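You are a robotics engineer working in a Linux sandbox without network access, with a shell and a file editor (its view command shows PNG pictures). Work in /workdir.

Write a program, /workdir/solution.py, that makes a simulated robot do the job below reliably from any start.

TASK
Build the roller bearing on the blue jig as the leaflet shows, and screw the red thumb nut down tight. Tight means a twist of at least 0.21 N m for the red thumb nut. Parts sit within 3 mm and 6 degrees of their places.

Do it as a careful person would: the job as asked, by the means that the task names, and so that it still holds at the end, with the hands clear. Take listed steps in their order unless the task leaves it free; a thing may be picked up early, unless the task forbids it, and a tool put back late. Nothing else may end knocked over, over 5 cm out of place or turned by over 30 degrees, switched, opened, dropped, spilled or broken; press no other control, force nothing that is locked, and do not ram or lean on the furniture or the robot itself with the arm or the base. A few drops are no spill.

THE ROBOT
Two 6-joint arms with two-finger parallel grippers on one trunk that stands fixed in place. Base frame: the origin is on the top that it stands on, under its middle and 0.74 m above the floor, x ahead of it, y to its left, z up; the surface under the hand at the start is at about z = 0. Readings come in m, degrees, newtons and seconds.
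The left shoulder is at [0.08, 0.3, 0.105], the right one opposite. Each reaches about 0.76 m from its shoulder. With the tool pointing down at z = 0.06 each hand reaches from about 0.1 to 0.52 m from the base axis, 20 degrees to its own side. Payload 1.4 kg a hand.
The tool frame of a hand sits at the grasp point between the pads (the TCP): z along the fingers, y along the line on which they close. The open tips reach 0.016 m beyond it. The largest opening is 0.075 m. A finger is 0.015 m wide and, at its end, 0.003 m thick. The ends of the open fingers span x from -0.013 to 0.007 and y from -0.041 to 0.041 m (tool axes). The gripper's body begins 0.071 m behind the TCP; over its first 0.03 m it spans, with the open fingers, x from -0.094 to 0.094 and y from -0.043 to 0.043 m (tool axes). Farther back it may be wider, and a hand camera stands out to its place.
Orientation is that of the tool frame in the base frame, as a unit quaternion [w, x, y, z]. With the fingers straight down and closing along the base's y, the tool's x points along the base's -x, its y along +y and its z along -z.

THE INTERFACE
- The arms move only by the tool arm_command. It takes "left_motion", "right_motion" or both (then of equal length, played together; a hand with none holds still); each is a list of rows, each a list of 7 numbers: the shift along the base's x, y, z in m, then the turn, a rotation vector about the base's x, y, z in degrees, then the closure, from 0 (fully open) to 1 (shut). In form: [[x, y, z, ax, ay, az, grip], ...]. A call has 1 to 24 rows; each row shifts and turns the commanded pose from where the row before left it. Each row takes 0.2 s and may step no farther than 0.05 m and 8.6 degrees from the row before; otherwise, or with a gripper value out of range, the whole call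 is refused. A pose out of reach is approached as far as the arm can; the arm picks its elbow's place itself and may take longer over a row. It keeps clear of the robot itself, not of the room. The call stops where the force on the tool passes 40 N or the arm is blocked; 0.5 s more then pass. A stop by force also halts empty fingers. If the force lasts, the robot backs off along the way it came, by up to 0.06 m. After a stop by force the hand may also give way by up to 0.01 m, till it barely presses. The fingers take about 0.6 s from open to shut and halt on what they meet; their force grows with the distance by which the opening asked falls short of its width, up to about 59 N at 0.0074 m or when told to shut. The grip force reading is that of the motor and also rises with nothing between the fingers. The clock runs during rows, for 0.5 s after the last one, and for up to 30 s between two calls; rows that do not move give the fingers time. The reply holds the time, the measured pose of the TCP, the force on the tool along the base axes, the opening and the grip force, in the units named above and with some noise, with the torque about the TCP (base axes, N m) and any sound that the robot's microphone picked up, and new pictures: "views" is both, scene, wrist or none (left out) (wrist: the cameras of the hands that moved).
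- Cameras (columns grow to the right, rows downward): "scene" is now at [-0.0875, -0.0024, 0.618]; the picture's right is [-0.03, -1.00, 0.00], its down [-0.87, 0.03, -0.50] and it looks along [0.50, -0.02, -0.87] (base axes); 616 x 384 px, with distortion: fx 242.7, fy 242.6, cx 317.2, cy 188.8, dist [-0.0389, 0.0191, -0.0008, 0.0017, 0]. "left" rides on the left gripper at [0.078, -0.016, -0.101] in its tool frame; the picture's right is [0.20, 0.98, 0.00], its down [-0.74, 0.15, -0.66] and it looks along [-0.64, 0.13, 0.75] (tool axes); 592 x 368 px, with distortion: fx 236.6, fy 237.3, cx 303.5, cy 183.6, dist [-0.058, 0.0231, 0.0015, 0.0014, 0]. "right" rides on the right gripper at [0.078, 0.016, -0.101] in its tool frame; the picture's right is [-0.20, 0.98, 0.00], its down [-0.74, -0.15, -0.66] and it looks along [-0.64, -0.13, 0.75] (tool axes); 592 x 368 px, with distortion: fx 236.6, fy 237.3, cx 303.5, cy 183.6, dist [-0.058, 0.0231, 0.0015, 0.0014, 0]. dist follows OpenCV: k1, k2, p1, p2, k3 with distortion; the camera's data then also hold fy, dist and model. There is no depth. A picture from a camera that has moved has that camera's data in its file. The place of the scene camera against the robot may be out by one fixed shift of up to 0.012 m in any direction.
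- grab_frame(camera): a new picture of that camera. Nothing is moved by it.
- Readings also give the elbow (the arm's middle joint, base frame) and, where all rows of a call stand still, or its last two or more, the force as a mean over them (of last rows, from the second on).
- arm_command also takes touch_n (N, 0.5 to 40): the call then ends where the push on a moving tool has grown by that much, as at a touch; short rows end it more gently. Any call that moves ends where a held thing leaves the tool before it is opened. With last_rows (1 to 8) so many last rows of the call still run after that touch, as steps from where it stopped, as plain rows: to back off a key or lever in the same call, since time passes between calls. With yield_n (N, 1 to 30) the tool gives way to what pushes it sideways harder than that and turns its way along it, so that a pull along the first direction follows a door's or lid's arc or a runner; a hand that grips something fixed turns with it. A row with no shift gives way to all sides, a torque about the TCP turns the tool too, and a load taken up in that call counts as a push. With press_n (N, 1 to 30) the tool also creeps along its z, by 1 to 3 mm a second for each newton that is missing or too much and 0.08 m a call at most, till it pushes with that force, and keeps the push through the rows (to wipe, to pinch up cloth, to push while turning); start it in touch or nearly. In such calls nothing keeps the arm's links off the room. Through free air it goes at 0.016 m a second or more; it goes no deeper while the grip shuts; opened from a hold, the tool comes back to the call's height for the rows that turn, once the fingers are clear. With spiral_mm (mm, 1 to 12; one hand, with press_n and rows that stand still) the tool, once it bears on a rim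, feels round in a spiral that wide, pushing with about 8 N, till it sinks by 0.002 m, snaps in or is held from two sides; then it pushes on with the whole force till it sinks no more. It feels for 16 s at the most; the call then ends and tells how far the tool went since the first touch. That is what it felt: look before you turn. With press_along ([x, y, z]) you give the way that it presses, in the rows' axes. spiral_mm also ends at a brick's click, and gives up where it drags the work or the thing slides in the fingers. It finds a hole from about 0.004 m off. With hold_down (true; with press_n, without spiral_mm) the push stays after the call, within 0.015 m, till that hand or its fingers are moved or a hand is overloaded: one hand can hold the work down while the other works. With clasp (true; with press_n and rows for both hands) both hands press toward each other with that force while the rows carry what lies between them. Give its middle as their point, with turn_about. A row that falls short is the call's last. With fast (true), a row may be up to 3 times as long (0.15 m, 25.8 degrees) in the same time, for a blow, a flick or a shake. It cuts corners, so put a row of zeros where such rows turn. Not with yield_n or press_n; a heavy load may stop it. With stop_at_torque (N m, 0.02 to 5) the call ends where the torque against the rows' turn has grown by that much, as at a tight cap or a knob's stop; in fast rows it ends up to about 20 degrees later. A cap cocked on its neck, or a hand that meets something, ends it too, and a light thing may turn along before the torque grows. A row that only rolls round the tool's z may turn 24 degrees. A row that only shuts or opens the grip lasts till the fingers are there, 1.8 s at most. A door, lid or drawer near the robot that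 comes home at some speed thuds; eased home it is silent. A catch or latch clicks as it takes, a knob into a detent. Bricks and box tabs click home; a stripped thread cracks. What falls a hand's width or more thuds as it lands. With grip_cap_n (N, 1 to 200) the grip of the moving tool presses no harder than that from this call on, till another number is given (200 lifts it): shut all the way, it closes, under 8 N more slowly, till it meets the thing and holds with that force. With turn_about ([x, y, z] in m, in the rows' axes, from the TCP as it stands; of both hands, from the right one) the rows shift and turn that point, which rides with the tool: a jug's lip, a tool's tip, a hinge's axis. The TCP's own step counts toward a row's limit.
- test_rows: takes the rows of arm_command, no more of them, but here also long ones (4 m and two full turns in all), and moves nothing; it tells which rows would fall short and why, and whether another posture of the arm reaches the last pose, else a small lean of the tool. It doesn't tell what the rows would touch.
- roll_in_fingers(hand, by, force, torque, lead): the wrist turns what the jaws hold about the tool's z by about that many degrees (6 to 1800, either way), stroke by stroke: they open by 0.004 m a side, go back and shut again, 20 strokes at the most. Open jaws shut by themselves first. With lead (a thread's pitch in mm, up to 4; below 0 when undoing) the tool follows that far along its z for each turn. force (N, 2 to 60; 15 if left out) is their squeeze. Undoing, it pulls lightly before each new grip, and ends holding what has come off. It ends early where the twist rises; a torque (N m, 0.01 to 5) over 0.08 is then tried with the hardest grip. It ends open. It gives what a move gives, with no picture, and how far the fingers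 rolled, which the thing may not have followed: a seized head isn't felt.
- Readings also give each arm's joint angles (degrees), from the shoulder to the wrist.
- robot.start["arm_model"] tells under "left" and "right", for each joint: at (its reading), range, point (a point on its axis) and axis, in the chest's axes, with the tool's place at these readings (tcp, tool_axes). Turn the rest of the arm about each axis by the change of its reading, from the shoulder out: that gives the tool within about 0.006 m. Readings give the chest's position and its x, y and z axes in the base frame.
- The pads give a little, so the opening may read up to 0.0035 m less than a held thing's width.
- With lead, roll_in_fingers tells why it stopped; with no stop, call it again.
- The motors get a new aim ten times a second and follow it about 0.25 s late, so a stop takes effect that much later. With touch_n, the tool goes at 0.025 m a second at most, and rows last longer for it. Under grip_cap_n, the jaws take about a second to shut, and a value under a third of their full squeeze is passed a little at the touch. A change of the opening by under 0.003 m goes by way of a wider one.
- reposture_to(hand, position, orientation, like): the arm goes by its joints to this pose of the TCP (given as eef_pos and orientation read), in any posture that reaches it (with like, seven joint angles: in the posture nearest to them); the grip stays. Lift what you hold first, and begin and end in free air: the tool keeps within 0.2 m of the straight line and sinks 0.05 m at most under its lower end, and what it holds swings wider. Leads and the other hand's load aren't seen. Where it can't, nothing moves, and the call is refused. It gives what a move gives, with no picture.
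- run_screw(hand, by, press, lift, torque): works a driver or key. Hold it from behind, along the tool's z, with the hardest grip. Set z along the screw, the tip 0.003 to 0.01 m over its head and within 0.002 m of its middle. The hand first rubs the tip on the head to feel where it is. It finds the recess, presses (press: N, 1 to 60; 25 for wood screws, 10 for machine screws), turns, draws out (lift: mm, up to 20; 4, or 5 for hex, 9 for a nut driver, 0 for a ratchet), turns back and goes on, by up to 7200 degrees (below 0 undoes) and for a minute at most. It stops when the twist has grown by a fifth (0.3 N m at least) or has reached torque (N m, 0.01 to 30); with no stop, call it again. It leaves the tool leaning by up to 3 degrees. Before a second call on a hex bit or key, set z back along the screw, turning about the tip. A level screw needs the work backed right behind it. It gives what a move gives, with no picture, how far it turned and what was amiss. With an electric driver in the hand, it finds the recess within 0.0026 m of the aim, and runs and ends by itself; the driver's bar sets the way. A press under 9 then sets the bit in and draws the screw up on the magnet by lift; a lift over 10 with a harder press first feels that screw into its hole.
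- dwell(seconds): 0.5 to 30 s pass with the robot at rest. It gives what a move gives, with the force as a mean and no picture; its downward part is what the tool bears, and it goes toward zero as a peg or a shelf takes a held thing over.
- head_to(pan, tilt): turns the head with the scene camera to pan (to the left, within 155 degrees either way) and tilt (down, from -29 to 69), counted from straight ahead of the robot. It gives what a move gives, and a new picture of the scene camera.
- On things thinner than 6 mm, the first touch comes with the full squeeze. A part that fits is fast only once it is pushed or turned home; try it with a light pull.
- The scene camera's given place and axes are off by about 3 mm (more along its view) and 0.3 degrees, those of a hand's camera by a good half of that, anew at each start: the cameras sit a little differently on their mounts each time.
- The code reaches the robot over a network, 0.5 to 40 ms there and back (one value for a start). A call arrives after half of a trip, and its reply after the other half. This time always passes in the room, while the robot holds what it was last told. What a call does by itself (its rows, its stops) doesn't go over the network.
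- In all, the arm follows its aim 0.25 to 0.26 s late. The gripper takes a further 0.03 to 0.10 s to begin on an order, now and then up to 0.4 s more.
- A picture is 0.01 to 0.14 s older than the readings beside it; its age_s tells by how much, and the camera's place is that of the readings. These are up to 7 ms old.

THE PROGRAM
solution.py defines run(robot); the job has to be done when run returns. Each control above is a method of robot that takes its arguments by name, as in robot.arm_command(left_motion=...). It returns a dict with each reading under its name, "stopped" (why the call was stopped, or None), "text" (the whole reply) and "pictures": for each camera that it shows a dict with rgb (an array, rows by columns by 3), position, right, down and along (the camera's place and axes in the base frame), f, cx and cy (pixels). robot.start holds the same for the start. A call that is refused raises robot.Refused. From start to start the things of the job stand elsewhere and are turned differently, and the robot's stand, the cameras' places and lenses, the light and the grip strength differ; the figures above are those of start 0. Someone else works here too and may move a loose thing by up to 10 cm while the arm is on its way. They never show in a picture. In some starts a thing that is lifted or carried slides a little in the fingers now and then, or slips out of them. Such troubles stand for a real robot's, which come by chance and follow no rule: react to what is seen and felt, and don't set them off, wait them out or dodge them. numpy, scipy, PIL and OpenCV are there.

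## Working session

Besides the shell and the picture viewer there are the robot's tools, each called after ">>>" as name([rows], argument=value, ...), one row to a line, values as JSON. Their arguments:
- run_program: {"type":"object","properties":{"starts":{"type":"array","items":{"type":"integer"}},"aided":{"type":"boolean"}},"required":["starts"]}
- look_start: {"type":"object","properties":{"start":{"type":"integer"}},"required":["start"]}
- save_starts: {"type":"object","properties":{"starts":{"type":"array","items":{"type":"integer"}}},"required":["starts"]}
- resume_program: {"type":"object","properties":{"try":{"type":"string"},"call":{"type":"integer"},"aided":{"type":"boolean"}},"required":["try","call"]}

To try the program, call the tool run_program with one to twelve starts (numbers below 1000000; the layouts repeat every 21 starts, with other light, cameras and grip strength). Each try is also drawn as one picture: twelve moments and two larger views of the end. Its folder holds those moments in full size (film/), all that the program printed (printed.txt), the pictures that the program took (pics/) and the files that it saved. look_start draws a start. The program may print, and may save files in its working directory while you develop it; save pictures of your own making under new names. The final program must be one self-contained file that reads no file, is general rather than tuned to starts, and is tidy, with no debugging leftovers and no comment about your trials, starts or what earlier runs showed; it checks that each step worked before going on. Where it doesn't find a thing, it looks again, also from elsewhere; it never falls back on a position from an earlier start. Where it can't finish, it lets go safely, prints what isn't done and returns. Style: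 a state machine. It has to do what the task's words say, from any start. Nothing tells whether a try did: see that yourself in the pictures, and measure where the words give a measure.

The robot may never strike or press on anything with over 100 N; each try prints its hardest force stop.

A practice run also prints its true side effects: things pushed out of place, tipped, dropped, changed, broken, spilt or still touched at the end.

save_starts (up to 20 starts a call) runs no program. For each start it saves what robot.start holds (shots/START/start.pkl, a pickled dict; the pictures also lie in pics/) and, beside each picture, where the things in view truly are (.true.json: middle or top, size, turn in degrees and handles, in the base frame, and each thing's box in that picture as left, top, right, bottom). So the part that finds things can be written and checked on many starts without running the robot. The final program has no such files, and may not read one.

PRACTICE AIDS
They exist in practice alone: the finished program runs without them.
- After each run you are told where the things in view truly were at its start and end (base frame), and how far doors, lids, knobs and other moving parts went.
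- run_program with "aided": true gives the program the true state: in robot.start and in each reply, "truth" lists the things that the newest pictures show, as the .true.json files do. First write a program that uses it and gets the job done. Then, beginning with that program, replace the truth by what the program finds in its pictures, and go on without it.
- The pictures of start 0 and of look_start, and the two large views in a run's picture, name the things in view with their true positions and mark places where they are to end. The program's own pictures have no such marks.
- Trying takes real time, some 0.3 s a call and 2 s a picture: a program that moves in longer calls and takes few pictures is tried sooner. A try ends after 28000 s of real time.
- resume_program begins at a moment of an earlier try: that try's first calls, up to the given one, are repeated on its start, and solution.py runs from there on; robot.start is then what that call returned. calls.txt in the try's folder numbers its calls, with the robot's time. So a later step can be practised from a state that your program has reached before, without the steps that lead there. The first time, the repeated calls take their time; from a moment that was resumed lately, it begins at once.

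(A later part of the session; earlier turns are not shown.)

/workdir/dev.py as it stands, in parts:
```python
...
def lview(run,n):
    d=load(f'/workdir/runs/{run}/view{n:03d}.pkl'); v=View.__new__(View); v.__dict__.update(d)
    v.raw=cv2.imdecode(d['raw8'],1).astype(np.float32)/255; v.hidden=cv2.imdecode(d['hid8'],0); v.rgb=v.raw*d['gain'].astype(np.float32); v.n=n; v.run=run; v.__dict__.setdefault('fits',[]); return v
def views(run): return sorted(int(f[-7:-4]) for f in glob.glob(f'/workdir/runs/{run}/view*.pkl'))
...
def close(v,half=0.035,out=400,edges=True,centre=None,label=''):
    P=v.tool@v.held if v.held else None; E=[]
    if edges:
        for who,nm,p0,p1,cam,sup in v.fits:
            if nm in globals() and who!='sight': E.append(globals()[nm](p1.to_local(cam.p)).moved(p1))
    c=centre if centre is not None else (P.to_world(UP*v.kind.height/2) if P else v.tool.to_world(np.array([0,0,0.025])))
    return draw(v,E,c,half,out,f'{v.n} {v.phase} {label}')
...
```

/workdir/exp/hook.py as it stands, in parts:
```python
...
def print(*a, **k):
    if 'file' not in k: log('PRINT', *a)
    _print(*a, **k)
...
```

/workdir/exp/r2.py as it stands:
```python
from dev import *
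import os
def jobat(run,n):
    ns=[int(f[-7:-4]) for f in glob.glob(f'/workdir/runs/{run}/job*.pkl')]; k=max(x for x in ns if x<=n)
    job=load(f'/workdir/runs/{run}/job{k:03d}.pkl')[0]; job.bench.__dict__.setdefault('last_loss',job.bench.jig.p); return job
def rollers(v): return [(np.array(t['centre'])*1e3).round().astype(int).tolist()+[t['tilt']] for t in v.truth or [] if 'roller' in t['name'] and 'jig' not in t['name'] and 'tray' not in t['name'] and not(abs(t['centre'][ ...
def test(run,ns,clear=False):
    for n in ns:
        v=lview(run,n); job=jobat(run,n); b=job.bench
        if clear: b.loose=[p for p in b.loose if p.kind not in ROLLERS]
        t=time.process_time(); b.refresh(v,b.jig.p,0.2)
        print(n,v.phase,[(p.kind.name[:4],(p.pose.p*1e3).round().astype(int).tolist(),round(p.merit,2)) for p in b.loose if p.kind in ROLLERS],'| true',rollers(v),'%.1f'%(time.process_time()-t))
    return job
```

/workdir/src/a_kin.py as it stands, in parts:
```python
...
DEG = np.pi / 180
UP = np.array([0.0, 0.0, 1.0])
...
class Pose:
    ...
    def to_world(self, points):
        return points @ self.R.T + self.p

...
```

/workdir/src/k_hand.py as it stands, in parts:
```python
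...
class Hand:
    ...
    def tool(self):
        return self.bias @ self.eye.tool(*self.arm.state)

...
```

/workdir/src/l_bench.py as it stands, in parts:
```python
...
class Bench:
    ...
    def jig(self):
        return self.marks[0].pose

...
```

View /workdir/runs/029_start105/film.png

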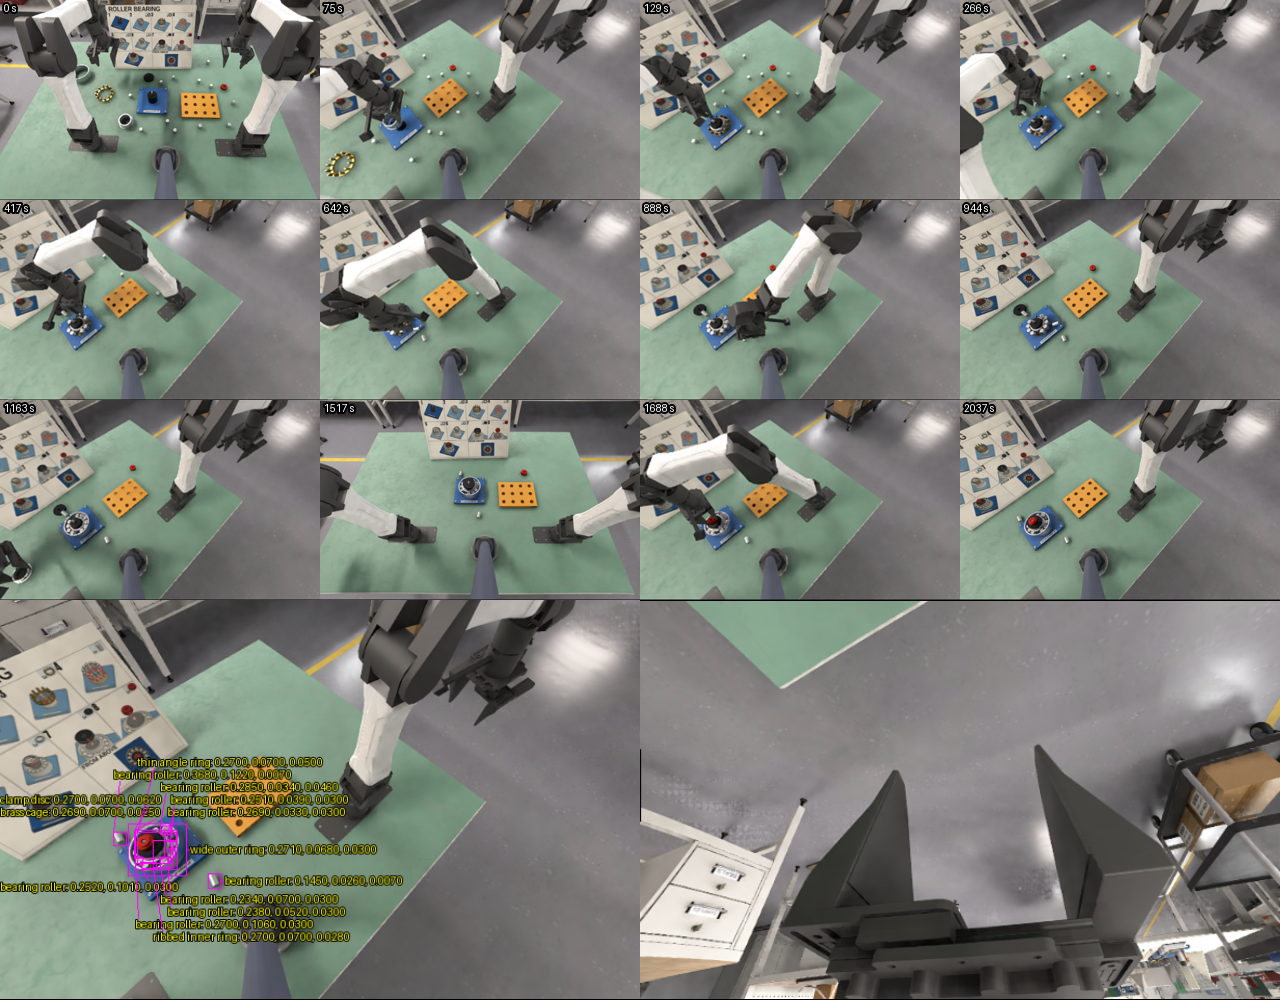

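```bash
cd /workdir; grep "==\|PRINT\|move " runs/029_start105/trace.txt | cut -c1-150 | grep -v "== choose\|== approach\|== grasp" | head -150
```

```text
[409  931.9] == search 13
[409  931.9] == survey 13
[414  944.3]    move ('left', 'roller', array([468.34, 508.26,   0.  ]), 'pitch 5', 'cost 1.92', 'q', array([ 28.64,  49.38, -48.49,  82.74,   0.66, -
[415  954.2]    move None cpu 0.3
[415  954.2] == search 13
[417  961.9]    move None cpu 0.4
[417  961.9] == search 13
[418  968.1]    move ('right', 'fallen roller', array([163.26,  31.08,   0.  ]), 'pitch 0', 'cost 3.00', 'q', array([73.74, 27.48, -7.64, 70.15,  0.14
[428  994.0] == set_down 13
[431 1003.3]    move ('right', 'fallen roller', array([233.29,  19.31,  12.  ]), 'pitch 40', 'cost 1.05', 'q', array([61.64, -5.37, 35.21, 20.13,  0.9
[436 1013.8] == set_down 13
[439 1025.3]    move ('right', 'roller', array([116.88, -31.26,   0.  ]), 'pitch 0', 'cost 0.13', 'q', array([78.05, 11.23, 11.  , 67.83,  0.13,  1.08
[443 1036.3] == carry 13
[445 1043.3] == line_up 13
[448 1047.1] == insert 13
[450 1051.8] == line_up 13
[452 1054.4] == insert 13
[453 1056.9] == release 13
[454 1059.3] == inspect 13
[454 1059.3]    move ('left', 'outer ring', array([418.63, 466.62,   0.  ]), 'pitch 0', 'cost 0.00', 'q', array([ 18.34,  38.3 , -29.44,  82.56,  -0.7
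[462 1078.2] == carry 14
[463 1082.8] PRINT Setback: the outer ring has shifted in the fingers
[463 1082.8] == recover 14
[463 1082.8] == set_down 14
[466 1092.7]    move ('left', 'outer ring', array([369.67, 462.49,   0.  ]), 'pitch 0', 'cost 0.00', 'q', array([ 19.99,  25.99, -10.2 ,  75.79,  -0.7
[470 1099.7] == carry 14
[471 1104.2] PRINT Setback: the outer ring has shifted in the fingers
[471 1104.2] == recover 14
[471 1104.2] == set_down 14
[474 1113.9]    move ('left', 'outer ring', array([355.68, 464.46,   0.  ]), 'pitch 0', 'cost 0.00', 'q', array([21.  , 23.09, -5.97, 74.56, -0.74,  3
[477 1119.8] == carry 14
[479 1127.4] == line_up 14
[484 1133.5] == insert 14
[486 1137.9] == release 14
[487 1140.4] == inspect 14
[487 1140.4]    move ('left', 'angle ring', array([198.98, 405.48,   0.  ]), 'pitch 0', 'cost 0.00', 'q', array([ 36.37, -10.6 ,  34.5 ,  67.95,  -0.7
[490 1148.6] == carry 15
[491 1152.2] PRINT Setback: the left arm stopped: stopped in row 15 (left hand): the held thing left the tool; the commanded pose is now the measured 
[491 1152.2] == recover 15
[493 1155.2]    move ('left', 'angle ring', array([276.1 , 320.98,   0.  ]), 'pitch 0', 'cost 0.00', 'q', array([ 5.23, -1.04, 26.09, 66.86, -0.74,  2
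[497 1163.4] == carry 15
[499 1169.9] == line_up 15
[501 1172.4] == insert 15
[503 1177.4] == line_up 15
[506 1181.2] == insert 15
[508 1186.2] == line_up 15
[510 1188.8] == insert 15
[512 1193.8] == line_up 15
[516 1198.7] == insert 15
[518 1203.7] == line_up 15
[521 1207.5] == insert 15
[522 1210.1] PRINT Setback: the angle ring did not go in
[522 1210.1] == recover 15
[522 1210.1] == set_down 15
[525 1219.9]    move ('left', 'angle ring', array([296.37, 314.99,   0.  ]), 'pitch 0', 'cost 0.00', 'q', array([ 3.68,  3.28, 21.72, 66.92, -0.74,  1
[529 1227.0] == carry 15
[531 1233.5] == line_up 15
[537 1240.6] == insert 15
[539 1245.8] == line_up 15
[542 1249.6] == insert 15
[544 1254.6] == line_up 15
[550 1261.8] == insert 15
[552 1266.8] == line_up 15
[553 1268.3] == insert 15
[555 1273.3] == line_up 15
[556 1274.8] == insert 15
[557 1277.5] PRINT Setback: the angle ring did not go in
[557 1277.5] == recover 15
[557 1277.5] == set_down 15
[560 1287.2]    move ('left', 'angle ring', array([295.05, 315.07,   0.  ]), 'pitch 0', 'cost 0.00', 'q', array([ 3.71,  2.99, 21.98, 66.9 , -0.74,  1
[564 1294.3] == carry 15
[566 1300.8] == line_up 15
[568 1303.3] == insert 15
[570 1308.5] == line_up 15
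[572 1311.0] == insert 15
[574 1316.3] == line_up 15
[580 1323.5] == insert 15
[582 1328.5] == line_up 15
[588 1335.7] == insert 15
[590 1340.7] == line_up 15
[598 1350.3] == insert 15
[599 1353.2] PRINT Setback: the angle ring did not go in
[599 1353.2] == recover 15
[599 1353.2] == set_down 15
[602 1363.0]    move ('left', 'angle ring', array([294.47, 314.16,   0.  ]), 'pitch 0', 'cost 0.00', 'q', array([ 3.53,  2.85, 22.11, 66.88, -0.75,  1
[606 1370.0] == carry 15
[607 1372.8] PRINT Setback: the left arm stopped: stopped in row 10 (left hand): the held thing left the tool; the commanded pose is now the measured 
[607 1372.8] == recover 15
[609 1375.8]    move ('left', 'angle ring', array([303.67, 315.97,   0.  ]), 'pitch 0', 'cost 0.00', 'q', array([ 3.8 ,  4.89, 19.98, 66.99, -0.74,  1
[614 1385.0] == carry 15
[616 1391.4] == line_up 15
[618 1394.0] == insert 15
[620 1399.1] == line_up 15
[637 1418.8] == insert 15
[638 1420.5] PRINT Setback: the left arm stopped: stopped in row 5 (left hand): the held thing left the tool; the commanded pose is now the measured o
[638 1420.5] == recover 15
[640 1423.6] == inspect 15
[640 1423.6]    move ('left', 'clamp disc', array([414.08, 100.  ,   0.  ]), 'pitch 0', 'cost 0.02', 'q', array([-31.71,  41.33, -29.99,  80.5 ,  -0.7
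[642 1428.9] PRINT Setback: the fingers did not get down beside the clamp disc
[642 1428.9] == recover 16
[643 1431.8]    move ('left', 'clamp disc', array([413.96,  99.79,   0.  ]), 'pitch 0', 'cost 0.01', 'q', array([-27.45,  42.61, -32.16,  81.41,  -0.7
[644 1434.8]    move ('left', 'clamp disc', array([414.24,  99.69,   0.  ]), 'pitch 0', 'cost 0.02', 'q', array([-31.72,  41.4 , -30.12,  80.63,  -0.7
[651 1446.8] == carry 16
[653 1452.3] == line_up 16
[657 1457.2] == insert 16
[659 1461.7] == release 16
[660 1464.0] == inspect 16
[660 1464.0] == press 16
[666 1477.1]    move ('right', 'thumb nut', array([ 359.47, -285.97,    0.  ]), 'pitch 5', 'cost 1.75', 'q', array([ 2.86, 12.08, 11.68, 61.08, -0.08,
[678 1500.8] == carry 17
[679 1505.0] PRINT Setback: the right arm stopped: stopped in row 16 (right hand): the held thing left the tool; the commanded pose is now the measure
[679 1505.0] == recover 17
[681 1508.0]    move None cpu 2.1
[681 1508.0] == search 17
[681 1508.0] == survey 17
[685 1521.0]    move ('right', 'thumb nut', array([ 376.39, -201.9 ,    0.  ]), 'pitch 5', 'cost 1.75', 'q', array([17.46, 18.86,  3.03, 62.95, -0.04,
[688 1533.2] == carry 17
[690 1541.2] == line_up 17
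[698 1550.7] == insert 17
[700 1555.5] == line_up 17
[702 1558.1] == insert 17
[704 1562.9] == line_up 17
[704 1562.9] == insert 17
[705 1565.7] == screw 17
[707 1573.7] == regrip 17
[710 1584.1] == screw 17
[712 1593.0] == regrip 17
[715 1603.5] == screw 17
[717 1612.4] == regrip 17
[720 1622.3] == screw 17
[722 1631.1] == regrip 17
[725 1641.1] == screw 17
[727 1650.1] == regrip 17
[730 1660.0] == screw 17
[732 1668.9] == regrip 17
[735 1679.2] == screw 17
[741 1692.5] == regrip 17
[744 1702.8] == screw 17
[754 1720.7] == regrip 17
[757 1731.4] == screw 17
[767 1749.3] == regrip 17
[770 1759.0] == screw 17
[780 1776.5] == regrip 17
[783 1786.8] == screw 17
[793 1805.2] == regrip 17
[796 1815.0] == screw 17
[806 1833.0] == regrip 17
[809 1843.3] == screw 17
[819 1861.2] == regrip 17
[822 1871.0] == screw 17
```

```bash
cd /workdir; cat > exp/r3.py <<'E'
exec(open('/workdir/exp/r2.py').read())
def grid(ims,cols=3):
    while len(ims)%cols: ims.append(ims[0]*0)
    cv2.imwrite('v/a.png',np.vstack([np.hstack(ims[k:k+cols]) for k in range(0,len(ims),cols)]))
def jigviews(run,ns,half=0.09,out=420,cols=3,edges=False):
    grid([close(v,half,out,edges=edges,centre=v.jig.p+UP*0.03) for v in (lview(run,n) for n in ns)],cols)
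E
python3 -c "
exec(open('exp/r3.py').read())
run='029_start105'; ns=[n for n in views(run) if n<490]; print(ns)
for n in ns:
    v=lview(run,n); print(n,v.phase,rollers(v), sum('bearing roller' in t['name'] for t in v.truth or []))
"; grep -n "" runs/029_start105/trace.txt | sed -n '/\[418 /,/\[440 /p' | grep -v "miss \|fit sight\|look bias\|swung" | cut -d: -f2- | cut -c1-170
```

```text
[415, 417, 418, 421, 428, 429, 432, 436, 437, 440, 443, 445, 450, 454, 457, 462, 463, 464, 467, 470, 471, 472, 475, 477, 478, 479, 487, 488]
415 approach [[284, 37, 45, 39], [159, 31, 7, 90], [229, 19, 19, 90], [372, 93, 12, 64]] 12
417 search [[284, 37, 45, 39], [159, 31, 7, 90], [229, 19, 19, 90], [372, 93, 12, 64]] 12
418 search [[284, 37, 45, 39], [159, 31, 7, 90], [229, 19, 19, 90], [372, 93, 12, 64]] 12
421 approach [[284, 37, 45, 39], [159, 31, 7, 90], [229, 19, 19, 90], [372, 93, 12, 64]] 12
428 grasp [[284, 37, 45, 39], [161, 30, 7, 90], [229, 19, 19, 90], [372, 93, 12, 64]] 12
429 set_down [[284, 37, 45, 39], [148, 35, 57, 91], [229, 19, 19, 90], [372, 93, 12, 64]] 12
432 approach [[284, 37, 45, 39], [145, 26, 7, 90], [229, 19, 19, 90], [372, 93, 12, 64]] 12
436 grasp [[284, 37, 45, 39], [145, 26, 7, 90], [228, 19, 20, 90], [372, 93, 12, 64]] 12
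437 set_down [[284, 37, 45, 39], [145, 26, 7, 90], [120, -30, 65, 17], [372, 93, 12, 64]] 12
440 approach [[284, 37, 45, 39], [145, 26, 7, 90], [118, -33, 13, 0], [372, 93, 12, 64]] 12
443 grasp [[284, 37, 45, 39], [145, 26, 7, 90], [118, -33, 13, 0], [372, 93, 12, 64]] 12
445 line_up [[284, 37, 45, 39], [145, 26, 7, 90], [302, 53, 59, 1], [372, 93, 12, 64]] 12
450 line_up [[284, 37, 45, 39], [145, 26, 7, 90], [301, 54, 59, 1], [372, 93, 12, 64]] 12
454 inspect [[284, 37, 45, 39], [145, 26, 7, 90], [372, 93, 12, 64]] 12
457 approach [[284, 37, 45, 39], [145, 26, 7, 90], [372, 93, 12, 64]] 12
462 grasp [[284, 37, 45, 39], [145, 26, 7, 90], [372, 93, 12, 64]] 12
463 carry [[284, 37, 45, 39], [145, 26, 7, 90], [372, 93, 12, 64]] 12
464 set_down [[284, 37, 45, 39], [145, 26, 7, 90], [372, 93, 12, 64]] 12
467 approach [[284, 37, 45, 39], [145, 26, 7, 90], [372, 93, 12, 64]] 12
470 grasp [[284, 37, 45, 39], [145, 26, 7, 90], [372, 93, 12, 64]] 12
471 carry [[284, 37, 45, 39], [145, 26, 7, 90], [372, 93, 12, 64]] 12
472 set_down [[284, 37, 45, 39], [145, 26, 7, 90], [372, 93, 12, 64]] 12
475 approach [[284, 37, 45, 39], [145, 26, 7, 90], [372, 93, 12, 64]] 12
477 grasp [[284, 37, 45, 39], [145, 26, 7, 90], [372, 93, 12, 64]] 12
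478 carry [[284, 37, 45, 39], [145, 26, 7, 90], [372, 93, 12, 64]] 12
479 line_up [[284, 38, 45, 40], [145, 26, 7, 90], [372, 93, 12, 64]] 12
487 inspect [[284, 37, 46, 36], [145, 26, 7, 90], [372, 93, 12, 64]] 12
488 approach [[284, 37, 46, 36], [145, 26, 7, 90], [372, 93, 12, 64]] 12
[418  968.1]     arm_command left 14 p [201.2 120.2  95.5] w 75.0 F [0.9, -0.9, 0.1] T 0.01 7.4s
[418  968.1] == choose 13
[418  968.1]    built [('inn', array([-0.  ,  0.93]), -0.0), ('cag', array([-0.04,  0.8 ]), -0.4)] jig [274.46  69.77   0.  ] -0.5
[418  968.1]    move ('right', 'fallen roller', array([163.26,  31.08,   0.  ]), 'pitch 0', 'cost 3.00', 'q', array([73.74, 27.48, -7.64, 70.15,  0.14, -6.78]), 'direct',
[418  968.1] == approach 13
[419  975.6]     arm_command left 18 p [  8.5 573.9 148.3] w 75.0 F [0.2, -2.4, -1.3] T 0.04 7.0s
[420  981.1]     arm_command right 24 p [194.3  18.8  73.7] w 35.9 F [-3.5, -2.6, -0.8] T 0.02 5.8s
[421  982.4]     arm_command right 4 p [156.5  34.6  70.1] w 35.9 F [-0.2, -1.7, -0.8] T -0.04 3.1s
[421  982.4] == grasp 13
[422  987.3]     arm_command right 9 p [161.8  29.5  18.9] w 35.9 F [-0.7, -0.3, 2.1] T 0.0 4.8s
[423  988.5]     arm_command right 3 p [160.9  29.9  19.4] w 35.9 F [0.9, 0.3, 0.0] T 0.01 1.4s
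[424  989.6]     arm_command right 3 p [160.8  30.4  19.4] w 35.9 F [-0.7, 0.4, 0.4] T 0.03 1.3s
[425  990.8]     arm_command right 3 p [161.3  30.8  19.4] w 35.9 F [0.9, 1.1, 0.8] T -0.02 1.3s
[426  992.0]     arm_command right 3 p [161.2  32.2  19.4] w 35.9 F [0.1, -0.3, -0.2] T 0.0 1.4s
[427  993.1]     arm_command right 3 p [161.5  32.4  20.5] w 35.9 F [0.0, 0.1, -0.5] T 0.0 1.4s
[428  994.0]     arm_command right 1 p [161.5  32.4  20.5] w 24.3 F [-0.1, 0.2, 0.4] T 0.04 2.9s
[428  994.0]       fit grasp fallen_roller_shape sup 0.59 n 10 d [0.03 0.12 0.27] [ 0.    0.01 -0.68]
[428  994.0]       held [-0.64  0.13 18.89] [  0.29  -0.42 -57.29] vs plan [-0.55 -0.01  0.39]
[428  994.0] == set_down 13
[429  996.6]     arm_command right 8 p [148.6  35.9  70.7] w 24.3 F [-0.3, -0.4, -1.2] T 0.01 5.6s
[430 1001.1]     arm_command right 10 p [146.6  28.2  20.2] w 24.3 F [-0.2, -0.4, 4.3] T 0.02 6.4s
[431 1003.3]     arm_command right 7 p [145.5  27.3  73.6] w 36.1 F [0.9, -0.4, -0.7] T 0.04 2.6s
[431 1003.3] == choose 13
[431 1003.3]    built [('inn', array([-0.  ,  0.93]), -0.0), ('cag', array([-0.04,  0.8 ]), -0.4)] jig [274.46  69.77   0.  ] -0.5
[431 1003.3]    move ('right', 'fallen roller', array([233.29,  19.31,  12.  ]), 'pitch 40', 'cost 1.05', 'q', array([61.64, -5.37, 35.21, 20.13,  0.94, -2.52]), 'direct'
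[431 1003.3] == approach 13
[432 1006.2]     arm_command right 9 p [228.8  15.   87.3] w 36.1 F [0.2, 0.9, 0.1] T 0.01 4.8s
[432 1006.2] == grasp 13
[433 1010.5]     arm_command right 8 p [224.6  10.4  30.7] w 35.9 F [-1.2, -2.0, 5.1] T -0.05 4.5s
[434 1011.7]     arm_command right 3 p [226.2  15.4  31.8] w 36.0 F [-0.6, 0.4, 0.2] T 0.0 1.5s
[435 1012.8]     arm_command right 3 p [227.4  16.8  32.9] w 36.0 F [0.5, 0.3, -0.2] T 0.03 1.4s
[436 1013.8]     arm_command right 1 p [227.8  16.5  32.8] w 13.8 F [0.2, 0.5, 0.8] T 0.01 2.7s
[436 1013.8]       fit grasp fallen_roller_shape sup 1.00 n 10 d [0.2  0.13 0.27] [ 0.14 -0.07  0.72]
[436 1013.8]       held [ 6.8  -0.09 19.28] [-36.71  -0.1  -43.99] vs plan [ 0.37 -0.21  0.55]
[436 1013.8] == set_down 13
[437 1019.0]     arm_command right 21 p [127.2 -32.5  76.6] w 13.8 F [-1.4, -0.2, 0.5] T 0.02 9.4s
[438 1022.9]     arm_command right 9 p [121.2 -33.8  24.9] w 13.8 F [0.4, 1.1, 1.0] T 0.03 5.5s
[439 1025.3]     arm_command right 8 p [120.4 -34.2  85.7] w 25.6 F [-0.6, 0.6, -0.3] T 0.02 2.7s
[439 1025.3] == choose 13
[439 1025.3]    built [('inn', array([-0.  ,  0.93]), -0.0), ('cag', array([-0.04,  0.8 ]), -0.4)] jig [274.48  69.73   0.  ] -0.5
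[439 1025.3]    move ('right', 'roller', array([116.88, -31.26,   0.  ]), 'pitch 0', 'cost 0.13', 'q', array([78.05, 11.23, 11.  , 67.83,  0.13,  1.08]), 'direct', True) 
[439 1025.3] == approach 13
[440 1029.3]     arm_command right 15 p [114.3 -28.8  84.7] w 31.5 F [0.4, 1.0, -0.5] T 0.0 5.3s
```

```bash
cd /workdir; python3 -c "
exec(open('exp/r3.py').read())
run='029_start105'
ims=[]
for n in (462,463,471,478,479,487):
    v=lview(run,n); ims.append(close(v,0.075,420,centre=v.tool.to_world(np.array([0,0,0.02]))*0.5+0.5*(v.tool@v.held).p if v.held else v.jig.p+UP*0.03))
    t=[t for t in v.truth if 'outer' in t['name']]; P=v.tool@v.held if v.held else None
    print(n,v.phase,[(x['centre'],x['tilt']) for x in t],P and (P.to_world(UP*0.018)-v.jig.p+[0.27,0.07,0]),P and P.R[:,2]/DEG,[(f[0],round(f[5],2)) for f in v.fits if f[0]!='sight'])
grid(ims)
"; sed -n '/\[457 /,/\[464 /p;/\[477 /,/\[488 /p' runs/029_start105/trace.txt | grep -v "fit sight\|look bias" | cut -c1-170
```

```text
462 grasp [([0.416, 0.466, 0.018], 0)] None None [('grasp', 0.73)]
463 carry [([0.266, 0.061, 0.103], 3)] [0.2661 0.0589 0.111 ] [ 0.2542  1.0127 57.2863] [('measure_held', 0.31)]
471 carry [([0.263, 0.068, 0.105], 4)] [0.2637 0.0654 0.1116] [ 1.0709  0.2806 57.2851] [('measure_held', 0.32)]
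478 carry [([0.264, 0.065, 0.109], 1)] [0.2631 0.065  0.1119] [ 1.1184  0.1452 57.2847] [('measure_held', 0.79), ('watch_built', 0.58)]
479 line_up [([0.274, 0.071, 0.067], 2)] [0.2724 0.0709 0.0687] [-1.2297  0.9229 57.2751] [('measure_held', 0.82), ('watch_built', 0.56)]
487 inspect [([0.271, 0.071, 0.03], 0)] None None [('watch_built', 0.59), ('seated', 0.9)]
[457 1070.8]     arm_command left 16 p [426.4 413.6  93.4] w 26.0 F [-2.7, -0.8, -0.7] T -0.01 5.2s
[457 1070.8]       miss [-0.66 -0.18  0.59 -0.23 -0.25  0.47] mm [ 0.29 -4.97 -1.1 ]
[457 1070.8] == grasp 14
[458 1073.8]     arm_command left 9 p [424.4 418.7  36.6] w 26.0 F [-1.3, -0.4, -0.5] T 0.0 3.5s
[458 1073.8]       miss [-0.06 -0.13  0.69 -0.3   0.31 -0.24] mm [-1.87 -0.28 -1.81]
[458 1073.8]       swung [-0.4  -0.34 -0.  ] part-goal [-1.94 -0.61 -2.36] q [ 18.1   38.48 -16.5   69.61  -0.31   0.61]
[459 1074.9]     arm_command left 3 p [425.7 418.2  37.3] w 26.0 F [1.2, 0.8, -0.3] T 0.02 1.3s
[460 1076.1]     arm_command left 3 p [425.9 418.1  38.7] w 26.0 F [0.8, 0.1, 0.0] T -0.01 1.4s
[461 1077.2]     arm_command left 3 p [426.2 418.1  39.4] w 26.0 F [-0.2, 0.1, -1.1] T 0.0 1.4s
[461 1077.2]       trim miss [0.03 0.12 0.03]
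[462 1078.2]     arm_command left 1 p [425.9 418.1  39.4] w 6.1 F [1.2, 1.2, -1.4] T -0.02 3.0s
[462 1078.2]       fit grasp outer_ring_shape sup 0.73 n 67 d [ 2.6  -0.63 -0.01] [0.14 0.02 0.  ]
[462 1078.2]       held [-2.66 45.56 37.61] [ -0.32   0.43 -57.29] vs plan [-2.85 -1.37  0.76]
[462 1078.2] == carry 14
[463 1082.8]     arm_command left 19 p [227.6  47.1 132.3] w 5.4 F [0.9, -1.8, -3.8] T 0.01 9.8s
[463 1082.8]       miss [-0.72  0.38 -0.27 -0.66 -0.32 -0.11] mm [-1.73 -6.01 -1.46]
[463 1082.8]       fit measure_held outer_ring_shape sup 0.31 n 29 d [-0.77  0.9   0.62] [ 0.02 -0.98  0.17]
[463 1082.8] PRINT Setback: the outer ring has shifted in the fingers
[463 1082.8] == recover 14
[463 1082.8] == set_down 14
[464 1087.3]     arm_command left 17 p [375.3 422.7  93. ] w 5.4 F [-1.2, -0.1, -4.0] T 0.0 8.8s
[477 1119.8]     arm_command left 1 p [359.3 420.4  37.8] w 6.2 F [0.8, -0.7, 1.6] T -0.07 3.0s
[477 1119.8]       fit grasp outer_ring_shape sup 0.71 n 65 d [ 3.01 -0.19  0.45] [0.33 0.09 0.  ]
[477 1119.8]       held [-3.43 46.05 36.26] [  0.15  -0.04 -57.3 ] vs plan [-3.42 -1.18 -0.21]
[477 1119.8] == carry 14
[478 1124.3]     arm_command left 18 p [224.2  52.8 132.3] w 6.2 F [-1.1, 1.6, -5.2] T -0.06 8.1s
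[478 1124.3]       miss [-0.47  0.17 -0.17  0.47 -0.53 -0.1 ] mm [-4.04 -1.3   0.23]
[478 1124.3]       fit measure_held outer_ring_shape sup 0.79 n 73 d [-0.11  0.24 -0.41] [0.05 0.42 0.02]
[478 1124.3]       fit watch_built cage_shape sup 0.58 n 46 d [0.2  0.15 0.01] [-0.01 -0.   -0.19]
[479 1127.4]     arm_command left 11 p [233.5  57.   87.3] w 6.2 F [1.1, -2.2, -4.1] T 0.04 6.4s
[479 1127.4]       miss [-0.01 -0.06 -0.22  0.08  0.22  0.02] mm [ 0.9  -0.24  1.18]
[479 1127.4] == line_up 14
[479 1127.4]       fit measure_held outer_ring_shape sup 0.82 n 75 d [ 0.    0.01 -0.08] [ 0.02 -0.    0.  ]
[479 1127.4]       fit watch_built cage_shape sup 0.56 n 25 d [-0.19  0.01 -0.01] [0.  0.  0.1]
[479 1127.4]       swung [ 1.59  0.02 -0.61] part-goal [ 2.6  -0.16  8.67] tilt [-1.23  0.9 ] q [-55.03  15.72   5.2   68.91   0.29   2.79]
[480 1128.9]     arm_command left 3 p [231.3  55.9  87.2] w 6.2 F [0.2, 0.1, -4.6] T 0.03 2.4s
[481 1130.0]     arm_command left 3 p [231.2  55.6  87.2] w 6.2 F [-0.1, -1.6, -6.1] T 0.0 1.9s
[482 1131.2]     arm_command left 3 p [230.6  55.6  87.4] w 6.2 F [0.0, -0.2, -4.8] T 0.02 1.9s
[483 1132.3]     arm_command left 3 p [230.9  55.8  87.5] w 6.2 F [0.6, -0.1, -4.7] T -0.01 1.8s
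[484 1133.5]     arm_command left 3 p [231.1  55.9  87.5] w 6.2 F [0.3, 0.3, -4.1] T 0.04 1.7s
[484 1133.5]       trim miss [-1.61  0.02 -0.06]
[484 1133.5] == insert 14
[484 1133.5]       swung [ 2.02 -0.12  0.22] part-goal [ 0.17 -1.58 10.27] tilt [-0.67  1.22] q [-55.18  15.69   5.2   69.02  -0.38   2.81]
[485 1136.4]     arm_command left 11 p [229.6  57.3  70.4] w 6.2 F [-0.6, -0.7, -4.3] T 0.01 7.6s
[485 1136.4]       miss [-0.04 -0.3  -0.36  0.74 -0.19 -0.17] mm [-1.35  0.39  3.29]
[486 1137.9]     arm_command left 5 p [229.2  57.   62.9] w 6.2 F [-0.6, 1.0, -4.8] T 0.01 5.4s
[486 1137.9]       miss [-0.1  -0.13 -0.31  0.66 -0.19 -0.14] mm [-1.63  0.23  2.19]
[486 1137.9] == release 14
[487 1140.4]     arm_command left 8 p [230.4  57.9 111.1] w 12.2 F [1.6, -0.7, -0.6] T 0.03 5.8s
[487 1140.4]       miss [-0.   -0.19  0.05 -0.2   0.36 -0.  ] mm [1.19 0.09 0.6 ]
[487 1140.4] == inspect 14
[487 1140.4]       fit watch_built cage_shape sup 0.59 n 81 d [ 0.31 -0.28 -0.04] [0.   0.02 0.15]
[487 1140.4]       fit seated outer_ring_shape sup 0.90 n 114 d [-0.27  0.36  0.09] [-0.   -0.01  0.  ]
[487 1140.4] == choose 15
[487 1140.4]    built [('inn', array([-0.  ,  0.93]), -0.0), ('cag', array([0.48, 0.54]), -0.3)] jig [274.54  69.57   0.  ] -0.5
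[487 1140.4]    move ('left', 'angle ring', array([198.98, 405.48,   0.  ]), 'pitch 0', 'cost 0.00', 'q', array([ 36.37, -10.6 ,  34.5 ,  67.95,  -0.75,   4.04]), 'direct
[487 1140.4] == approach 15
[488 1144.5]     arm_command left 14 p [195.6 400.8  82.5] w 74.4 F [1.3, -0.1, 0.5] T -0.02 5.7s
```

View /workdir/v/a.png

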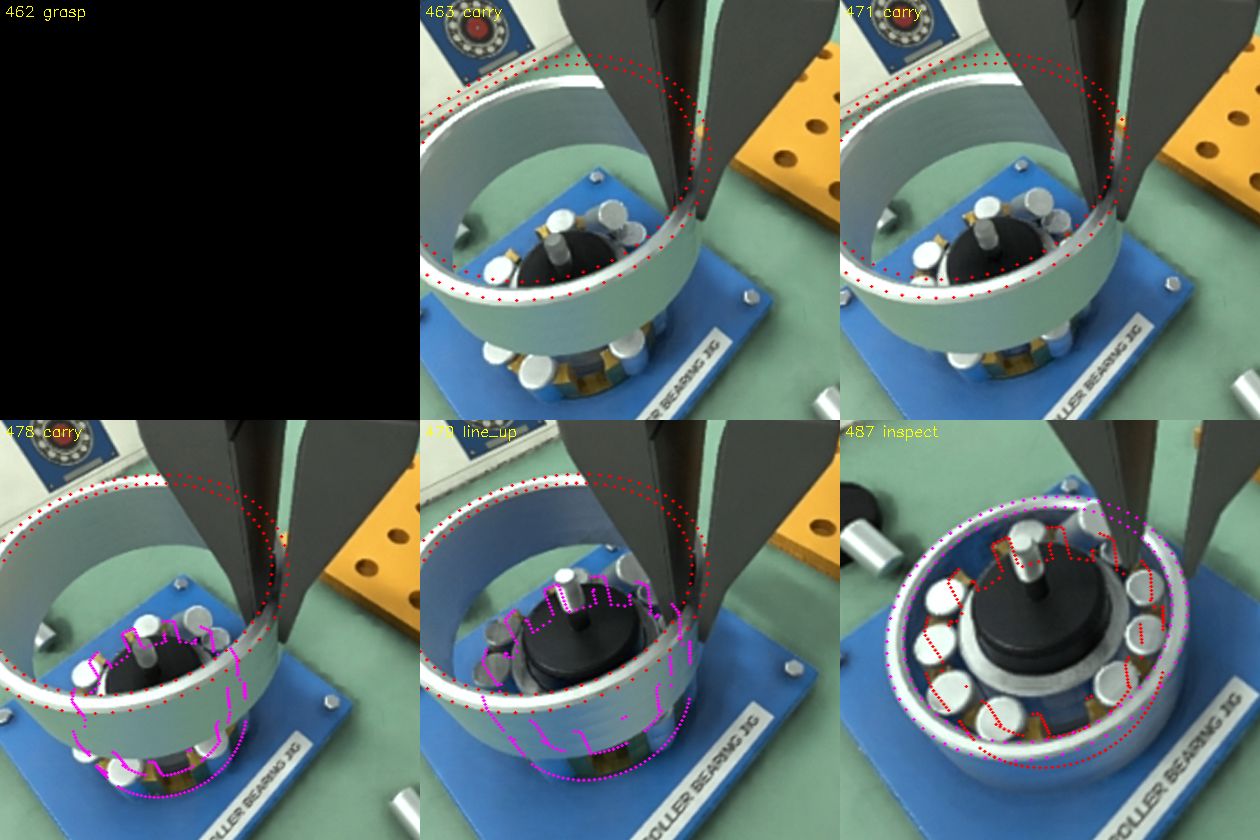

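```bash
cd /workdir; sed -n '/\[705 /,/\[775 /p' runs/029_start105/trace.txt | grep "arm_command\|==" | cut -c1-130 | awk '{print}' | sed -n '1,4p;30,75p'; tail -12 runs/029_start105/trace.txt | cut -c1-150; ls runs/029_start105; cat runs/029_start105/printed.txt | tail -3
```

```text
[705 1565.7]     arm_command right 9 p [272.4  71.7  95.1] w 30.6 F [0.5, 1.5, 0.5] T -0.01 3.6s
[705 1565.7] == screw 17
[706 1570.7]     arm_command right 21 p [270.9  70.   93.6] w 30.6 F [1.8, 0.7, 1.3] T 0.03 18.3s
[707 1573.7]     arm_command right 12 p [268.4  72.4  93.5] w 30.6 F [0.2, 1.2, 0.5] T 0.05 12.6s
[725 1641.1] == screw 17
[726 1646.0]     arm_command right 21 p [271.5  69.7  94.4] w 30.8 F [0.8, -0.3, 2.0] T 0.04 21.0s
[727 1650.1]     arm_command right 17 p [268.   72.4  94.5] w 30.7 F [0.2, 1.2, 2.2] T 0.03 17.6s
[727 1650.1] == regrip 17
[728 1655.8]     arm_command right 24 p [270.3  72.7  92.3] w 49.6 F [1.5, 3.3, 1.1] T -0.03 12.3s
[729 1659.0]     arm_command right 13 p [272.3  72.2  92.2] w 49.6 F [1.3, 2.5, 0.5] T -0.03 3.4s
[730 1660.0]     arm_command right 1 p [272.2  72.2  92.3] w 30.1 F [0.9, 1.9, 0.5] T 0.01 2.0s
[730 1660.0] == screw 17
[731 1664.9]     arm_command right 21 p [272.5  70.5  92.2] w 30.1 F [-0.1, 0.6, 0.6] T 0.08 22.9s
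[732 1668.9]     arm_command right 17 p [268.5  71.9  92.9] w 30.1 F [-0.1, 0.2, 2.1] T 0.07 20.9s
[732 1668.9] == regrip 17
[733 1674.7]     arm_command right 24 p [269.9  71.5  91.7] w 49.9 F [3.0, 2.3, 1.6] T -0.03 14.5s
[734 1677.8]     arm_command right 13 p [273.1  72.7  92.3] w 49.9 F [1.0, 3.3, 1.3] T -0.05 3.4s
[735 1679.2]     arm_command right 1 p [273.2  72.7  92.5] w 31.2 F [1.8, 2.8, 2.1] T -0.05 5.5s
[735 1679.2] == screw 17
[736 1684.1]     arm_command right 21 p [271.8  69.6  94. ] w 31.2 F [-0.1, 0.2, 2.0] T 0.06 23.6s
[737 1686.1]     arm_command right 7 p [271.2  69.7  94.2] w 30.8 F [1.6, 2.7, 4.3] T 0.02 9.2s
[738 1687.8]     arm_command right 6 p [270.3  70.1  94.2] w 30.8 F [-0.7, 0.4, 0.7] T 0.04 8.1s
[739 1689.6]     arm_command right 6 p [269.9  70.5  94.1] w 30.8 F [1.0, 1.6, 1.9] T 0.05 9.3s
[740 1691.4]     arm_command right 6 p [267.9  72.   94.2] w 30.8 F [0.9, 1.4, 2.2] T 0.03 8.1s
[741 1692.5]     arm_command right 3 p [268.1  72.4  94.1] w 30.8 F [0.7, 1.0, 3.1] T 0.02 5.7s
[741 1692.5] == regrip 17
[742 1698.2]     arm_command right 24 p [269.6  72.1  91.2] w 50.1 F [1.6, 2.5, 0.7] T -0.02 16.8s
[743 1701.3]     arm_command right 13 p [272.7  72.   92.8] w 50.1 F [0.1, -0.5, -0.6] T -0.03 3.5s
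[744 1702.8]     arm_command right 1 p [272.7  72.2  93.2] w 30.2 F [0.3, 0.1, 0.1] T -0.05 5.7s
[744 1702.8] == screw 17
[745 1704.6]     arm_command right 6 p [271.5  73.   92.8] w 30.2 F [-0.8, -1.0, 1.0] T 0.03 9.0s
[746 1706.3]     arm_command right 6 p [273.5  71.3  93. ] w 30.2 F [-0.1, -1.2, 0.8] T 0.08 8.8s
[747 1708.1]     arm_command right 6 p [273.1  70.   93.4] w 30.1 F [-0.7, -0.6, 0.9] T 0.07 8.8s
[748 1709.9]     arm_command right 6 p [272.6  70.   93.7] w 30.1 F [-0.3, -0.5, 1.1] T 0.01 8.4s
[749 1711.7]     arm_command right 6 p [272.   69.6  93.6] w 30.1 F [-0.8, -0.2, 1.5] T 0.03 8.9s
[750 1713.6]     arm_command right 7 p [271.3  69.6  94. ] w 30.1 F [0.6, 0.1, 1.6] T 0.03 9.7s
[751 1715.6]     arm_command right 7 p [270.8  70.   94.1] w 30.1 F [-0.1, 1.0, 3.5] T 0.04 9.3s
[752 1717.4]     arm_command right 6 p [270.1  70.3  93.7] w 30.1 F [1.0, 0.5, 1.8] T 0.03 8.1s
[753 1719.2]     arm_command right 6 p [270.1  71.   93.8] w 30.1 F [1.7, 2.8, 3.8] T 0.03 8.9s
[754 1720.7]     arm_command right 4 p [267.8  72.2  93.8] w 30.1 F [0.5, 0.1, 2.1] T 0.05 6.9s
[754 1720.7] == regrip 17
[755 1726.4]     arm_command right 24 p [269.2  71.9  92.1] w 50.0 F [1.5, 3.2, 1.1] T -0.05 8.8s
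[756 1729.5]     arm_command right 13 p [272.3  70.9  92.1] w 50.0 F [1.4, 1.4, 0.3] T 0.0 3.5s
[757 1731.4]     arm_command right 1 p [273.1  72.4  92.3] w 30.6 F [0.1, 0.2, 0.3] T -0.01 5.9s
[757 1731.4] == screw 17
[758 1733.3]     arm_command right 6 p [271.7  72.7  91.9] w 30.6 F [-0.1, -2.0, 0.5] T 0.02 8.6s
[759 1735.1]     arm_command right 6 p [273.4  70.5  92. ] w 30.6 F [-0.4, -0.2, 1.2] T 0.04 8.1s
[760 1736.8]     arm_command right 6 p [273.3  69.6  92.3] w 30.6 F [-0.2, -0.8, 0.2] T 0.03 8.3s
[761 1738.8]     arm_command right 6 p [272.2  69.2  92.6] w 30.6 F [-1.3, -0.5, 0.4] T 0.02 9.5s
[762 1740.5]     arm_command right 6 p [271.3  69.2  92.5] w 30.6 F [-0.6, -0.7, 1.8] T 0.03 8.1s
[896 2027.2]     arm_command right 6 p [269.7  69.6  90.4] w 30.2 F [1.1, 1.9, 1.4] T 0.02 7.5s
[896 2027.2]       miss [-0.04 -0.71  0.67 -0.42 -0.31 -0.71] mm [ 0.27 -1.7   1.84]
[897 2028.6]     arm_command right 4 p [268.1  70.1  90.4] w 30.2 F [0.6, 0.8, 0.1] T 0.05 5.2s
[897 2028.6]       miss [-0.09 -0.59  0.47 -0.21 -0.27 -0.9 ] mm [ 0.19 -1.87  1.94]
[897 2028.6] == give_up 17
[898 2030.5]     arm_command right 6 p [266.6  66.9 106.7] w 42.5 F [-0.5, -2.1, -1.2] T -0.01 3.4s
[898 2030.5]       miss [-0.09 -0.33  1.81 -0.83  0.08  0.  ] mm [-1.5  -3.07 -5.72]
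[899 2036.0]     arm_command right 24 p [  40.7 -585.2  148.2] w 75.0 F [-0.6, -1.8, 0.8] T -0.03 5.5s
[900 2036.7]     arm_command right 1 p [   8.8 -578.9  148.6] w 75.0 F [-1.4, -1.9, 2.6] T -0.04 0.8s
[900 2036.7]       miss [-0.24  0.41 -0.1  -0.67 -0.14  0.37] mm [-1.93 -3.28 -1.44]
[900 2036.7] PRINT Not done: thumb nut
[900 2036.7] end
calls.txt
film
film.png
follow.pkl
job414.pkl
job415.pkl
job417.pkl
job418.pkl
job421.pkl
job428.pkl
job431.pkl
job432.pkl
job436.pkl
job439.pkl
job440.pkl
job443.pkl
job445.pkl
job448.pkl
job450.pkl
job452.pkl
job453.pkl
job454.pkl
job457.pkl
job462.pkl
job463.pkl
job466.pkl
job467.pkl
job470.pkl
job471.pkl
job474.pkl
job475.pkl
job477.pkl
job479.pkl
job484.pkl
job486.pkl
job487.pkl
job488.pkl
job490.pkl
job491.pkl
job493.pkl
job494.pkl
job497.pkl
job499.pkl
job501.pkl
job503.pkl
job506.pkl
job508.pkl
job510.pkl
job512.pkl
job516.pkl
job518.pkl
job521.pkl
job522.pkl
job525.pkl
job526.pkl
job529.pkl
job531.pkl
job537.pkl
job539.pkl
job542.pkl
job544.pkl
job550.pkl
job552.pkl
job553.pkl
job555.pkl
job556.pkl
job557.pkl
job560.pkl
job561.pkl
job564.pkl
job566.pkl
job568.pkl
job570.pkl
job572.pkl
job574.pkl
job580.pkl
job582.pkl
job588.pkl
job590.pkl
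job598.pkl
job599.pkl
job602.pkl
job603.pkl
job606.pkl
job607.pkl
job609.pkl
job610.pkl
job614.pkl
job616.pkl
job618.pkl
job620.pkl
job637.pkl
job638.pkl
job640.pkl
job641.pkl
job642.pkl
job643.pkl
job644.pkl
job645.pkl
job651.pkl
job653.pkl
job657.pkl
job659.pkl
job666.pkl
job668.pkl
job678.pkl
job679.pkl
job681.pkl
job685.pkl
job686.pkl
job688.pkl
job690.pkl
job698.pkl
job700.pkl
job702.pkl
job704.pkl
job705.pkl
job710.pkl
job715.pkl
job720.pkl
job725.pkl
job730.pkl
job735.pkl
job744.pkl
job757.pkl
job770.pkl
job783.pkl
job796.pkl
job809.pkl
job822.pkl
job835.pkl
job848.pkl
job861.pkl
job874.pkl
job887.pkl
pics
printed.txt
solution.py
trace.txt
view415.pkl
view417.pkl
view418.pkl
view421.pkl
view428.pkl
view429.pkl
view432.pkl
view436.pkl
view437.pkl
view440.pkl
view443.pkl
view445.pkl
view450.pkl
view454.pkl
view457.pkl
view462.pkl
view463.pkl
view464.pkl
view467.pkl
view470.pkl
view471.pkl
view472.pkl
view475.pkl
view477.pkl
view478.pkl
view479.pkl
view487.pkl
view488.pkl
view490.pkl
view493.pkl
view494.pkl
view497.pkl
view498.pkl
view499.pkl
view503.pkl
view508.pkl
view512.pkl
view518.pkl
view523.pkl
view526.pkl
view529.pkl
view530.pkl
view531.pkl
view535.pkl
view539.pkl
view544.pkl
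view552.pkl
view555.pkl
view558.pkl
view561.pkl
view564.pkl
view565.pkl
view566.pkl
view570.pkl
view574.pkl
view582.pkl
view590.pkl
view600.pkl
view603.pkl
view606.pkl
view609.pkl
view610.pkl
view614.pkl
view615.pkl
view616.pkl
view620.pkl
view629.pkl
view640.pkl
view641.pkl
view643.pkl
view644.pkl
view645.pkl
view651.pkl
view652.pkl
view653.pkl
view660.pkl
view661.pkl
view664.pkl
view668.pkl
view678.pkl
view681.pkl
view686.pkl
view688.pkl
view689.pkl
view690.pkl
view700.pkl
view704.pkl
Setback: the right arm stopped: stopped in row 16 (right hand): the held thing left the tool; the commanded pose is now the measured one
Not done: thumb nut
calls 900 built 17
```

```bash
cd /workdir; python3 -c "
exec(open('exp/r3.py').read())
run='029_start105'
ims=[]
print([n for n in views(run) if n>488])
for n in (490,493,499,503,620,640,660,681,690):
    v=lview(run,n); ims.append(close(v,0.075,420,centre=(v.tool@v.held).p if v.held else v.jig.p+UP*0.03 if v.phase=='inspect' else None))
    t=[t for t in v.truth if ('angle' if n<645 else 'disc' if n<670 else 'nut') in t['name']]; P=v.tool@v.held if v.held else None
    print(n,v.phase,[(x['centre'],x['tilt']) for x in t],P and (P.to_world(UP*v.kind.height/2)-v.jig.p+[0.27,0.07,0]),P and P.R[:,2]/DEG,[(f[0],round(f[5],2)) for f in v.fits if f[0] not in ('sight','fit_part')])
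grid(ims)
"
```

```text
[490, 493, 494, 497, 498, 499, 503, 508, 512, 518, 523, 526, 529, 530, 531, 535, 539, 544, 552, 555, 558, 561, 564, 565, 566, 570, 574, 582, 590, 600, 603, 606, 609, 610, 614, 615, 616, 620, 629, 640, 641, 643, 644, 645, 651, 652, 653, 660, 661, 664, 668, 678, 681, 686, 688, 689, 690, 700, 704]
490 grasp [([0.192, 0.402, 0.007], 0)] None None [('grasp', 0.83)]
493 recover [([0.268, 0.321, 0.007], 0)] None None []
499 line_up [([0.272, 0.07, 0.069], 1)] [0.2715 0.07   0.0708] [-1.1325  0.7113 57.2802] [('measure_held', 0.67)]
503 line_up [([0.273, 0.07, 0.069], 5)] [0.2725 0.0707 0.0708] [-1.2456  0.6819 57.2782] [('measure_held', 0.69)]
620 line_up [([0.271, 0.071, 0.065], 10)] [0.2704 0.0715 0.0718] [-1.1938  0.581  57.2804] [('measure_held', 0.41)]
640 inspect [([0.27, 0.071, 0.054], 9)] None None [('seated', 0.63)]
660 inspect [] None None [('seated', 0.41)]
681 recover [] None None []
690 line_up [] [0.2715 0.07   0.094 ] [-0.7656 -0.7804 57.2853] [('measure_held', 0.53)]
```

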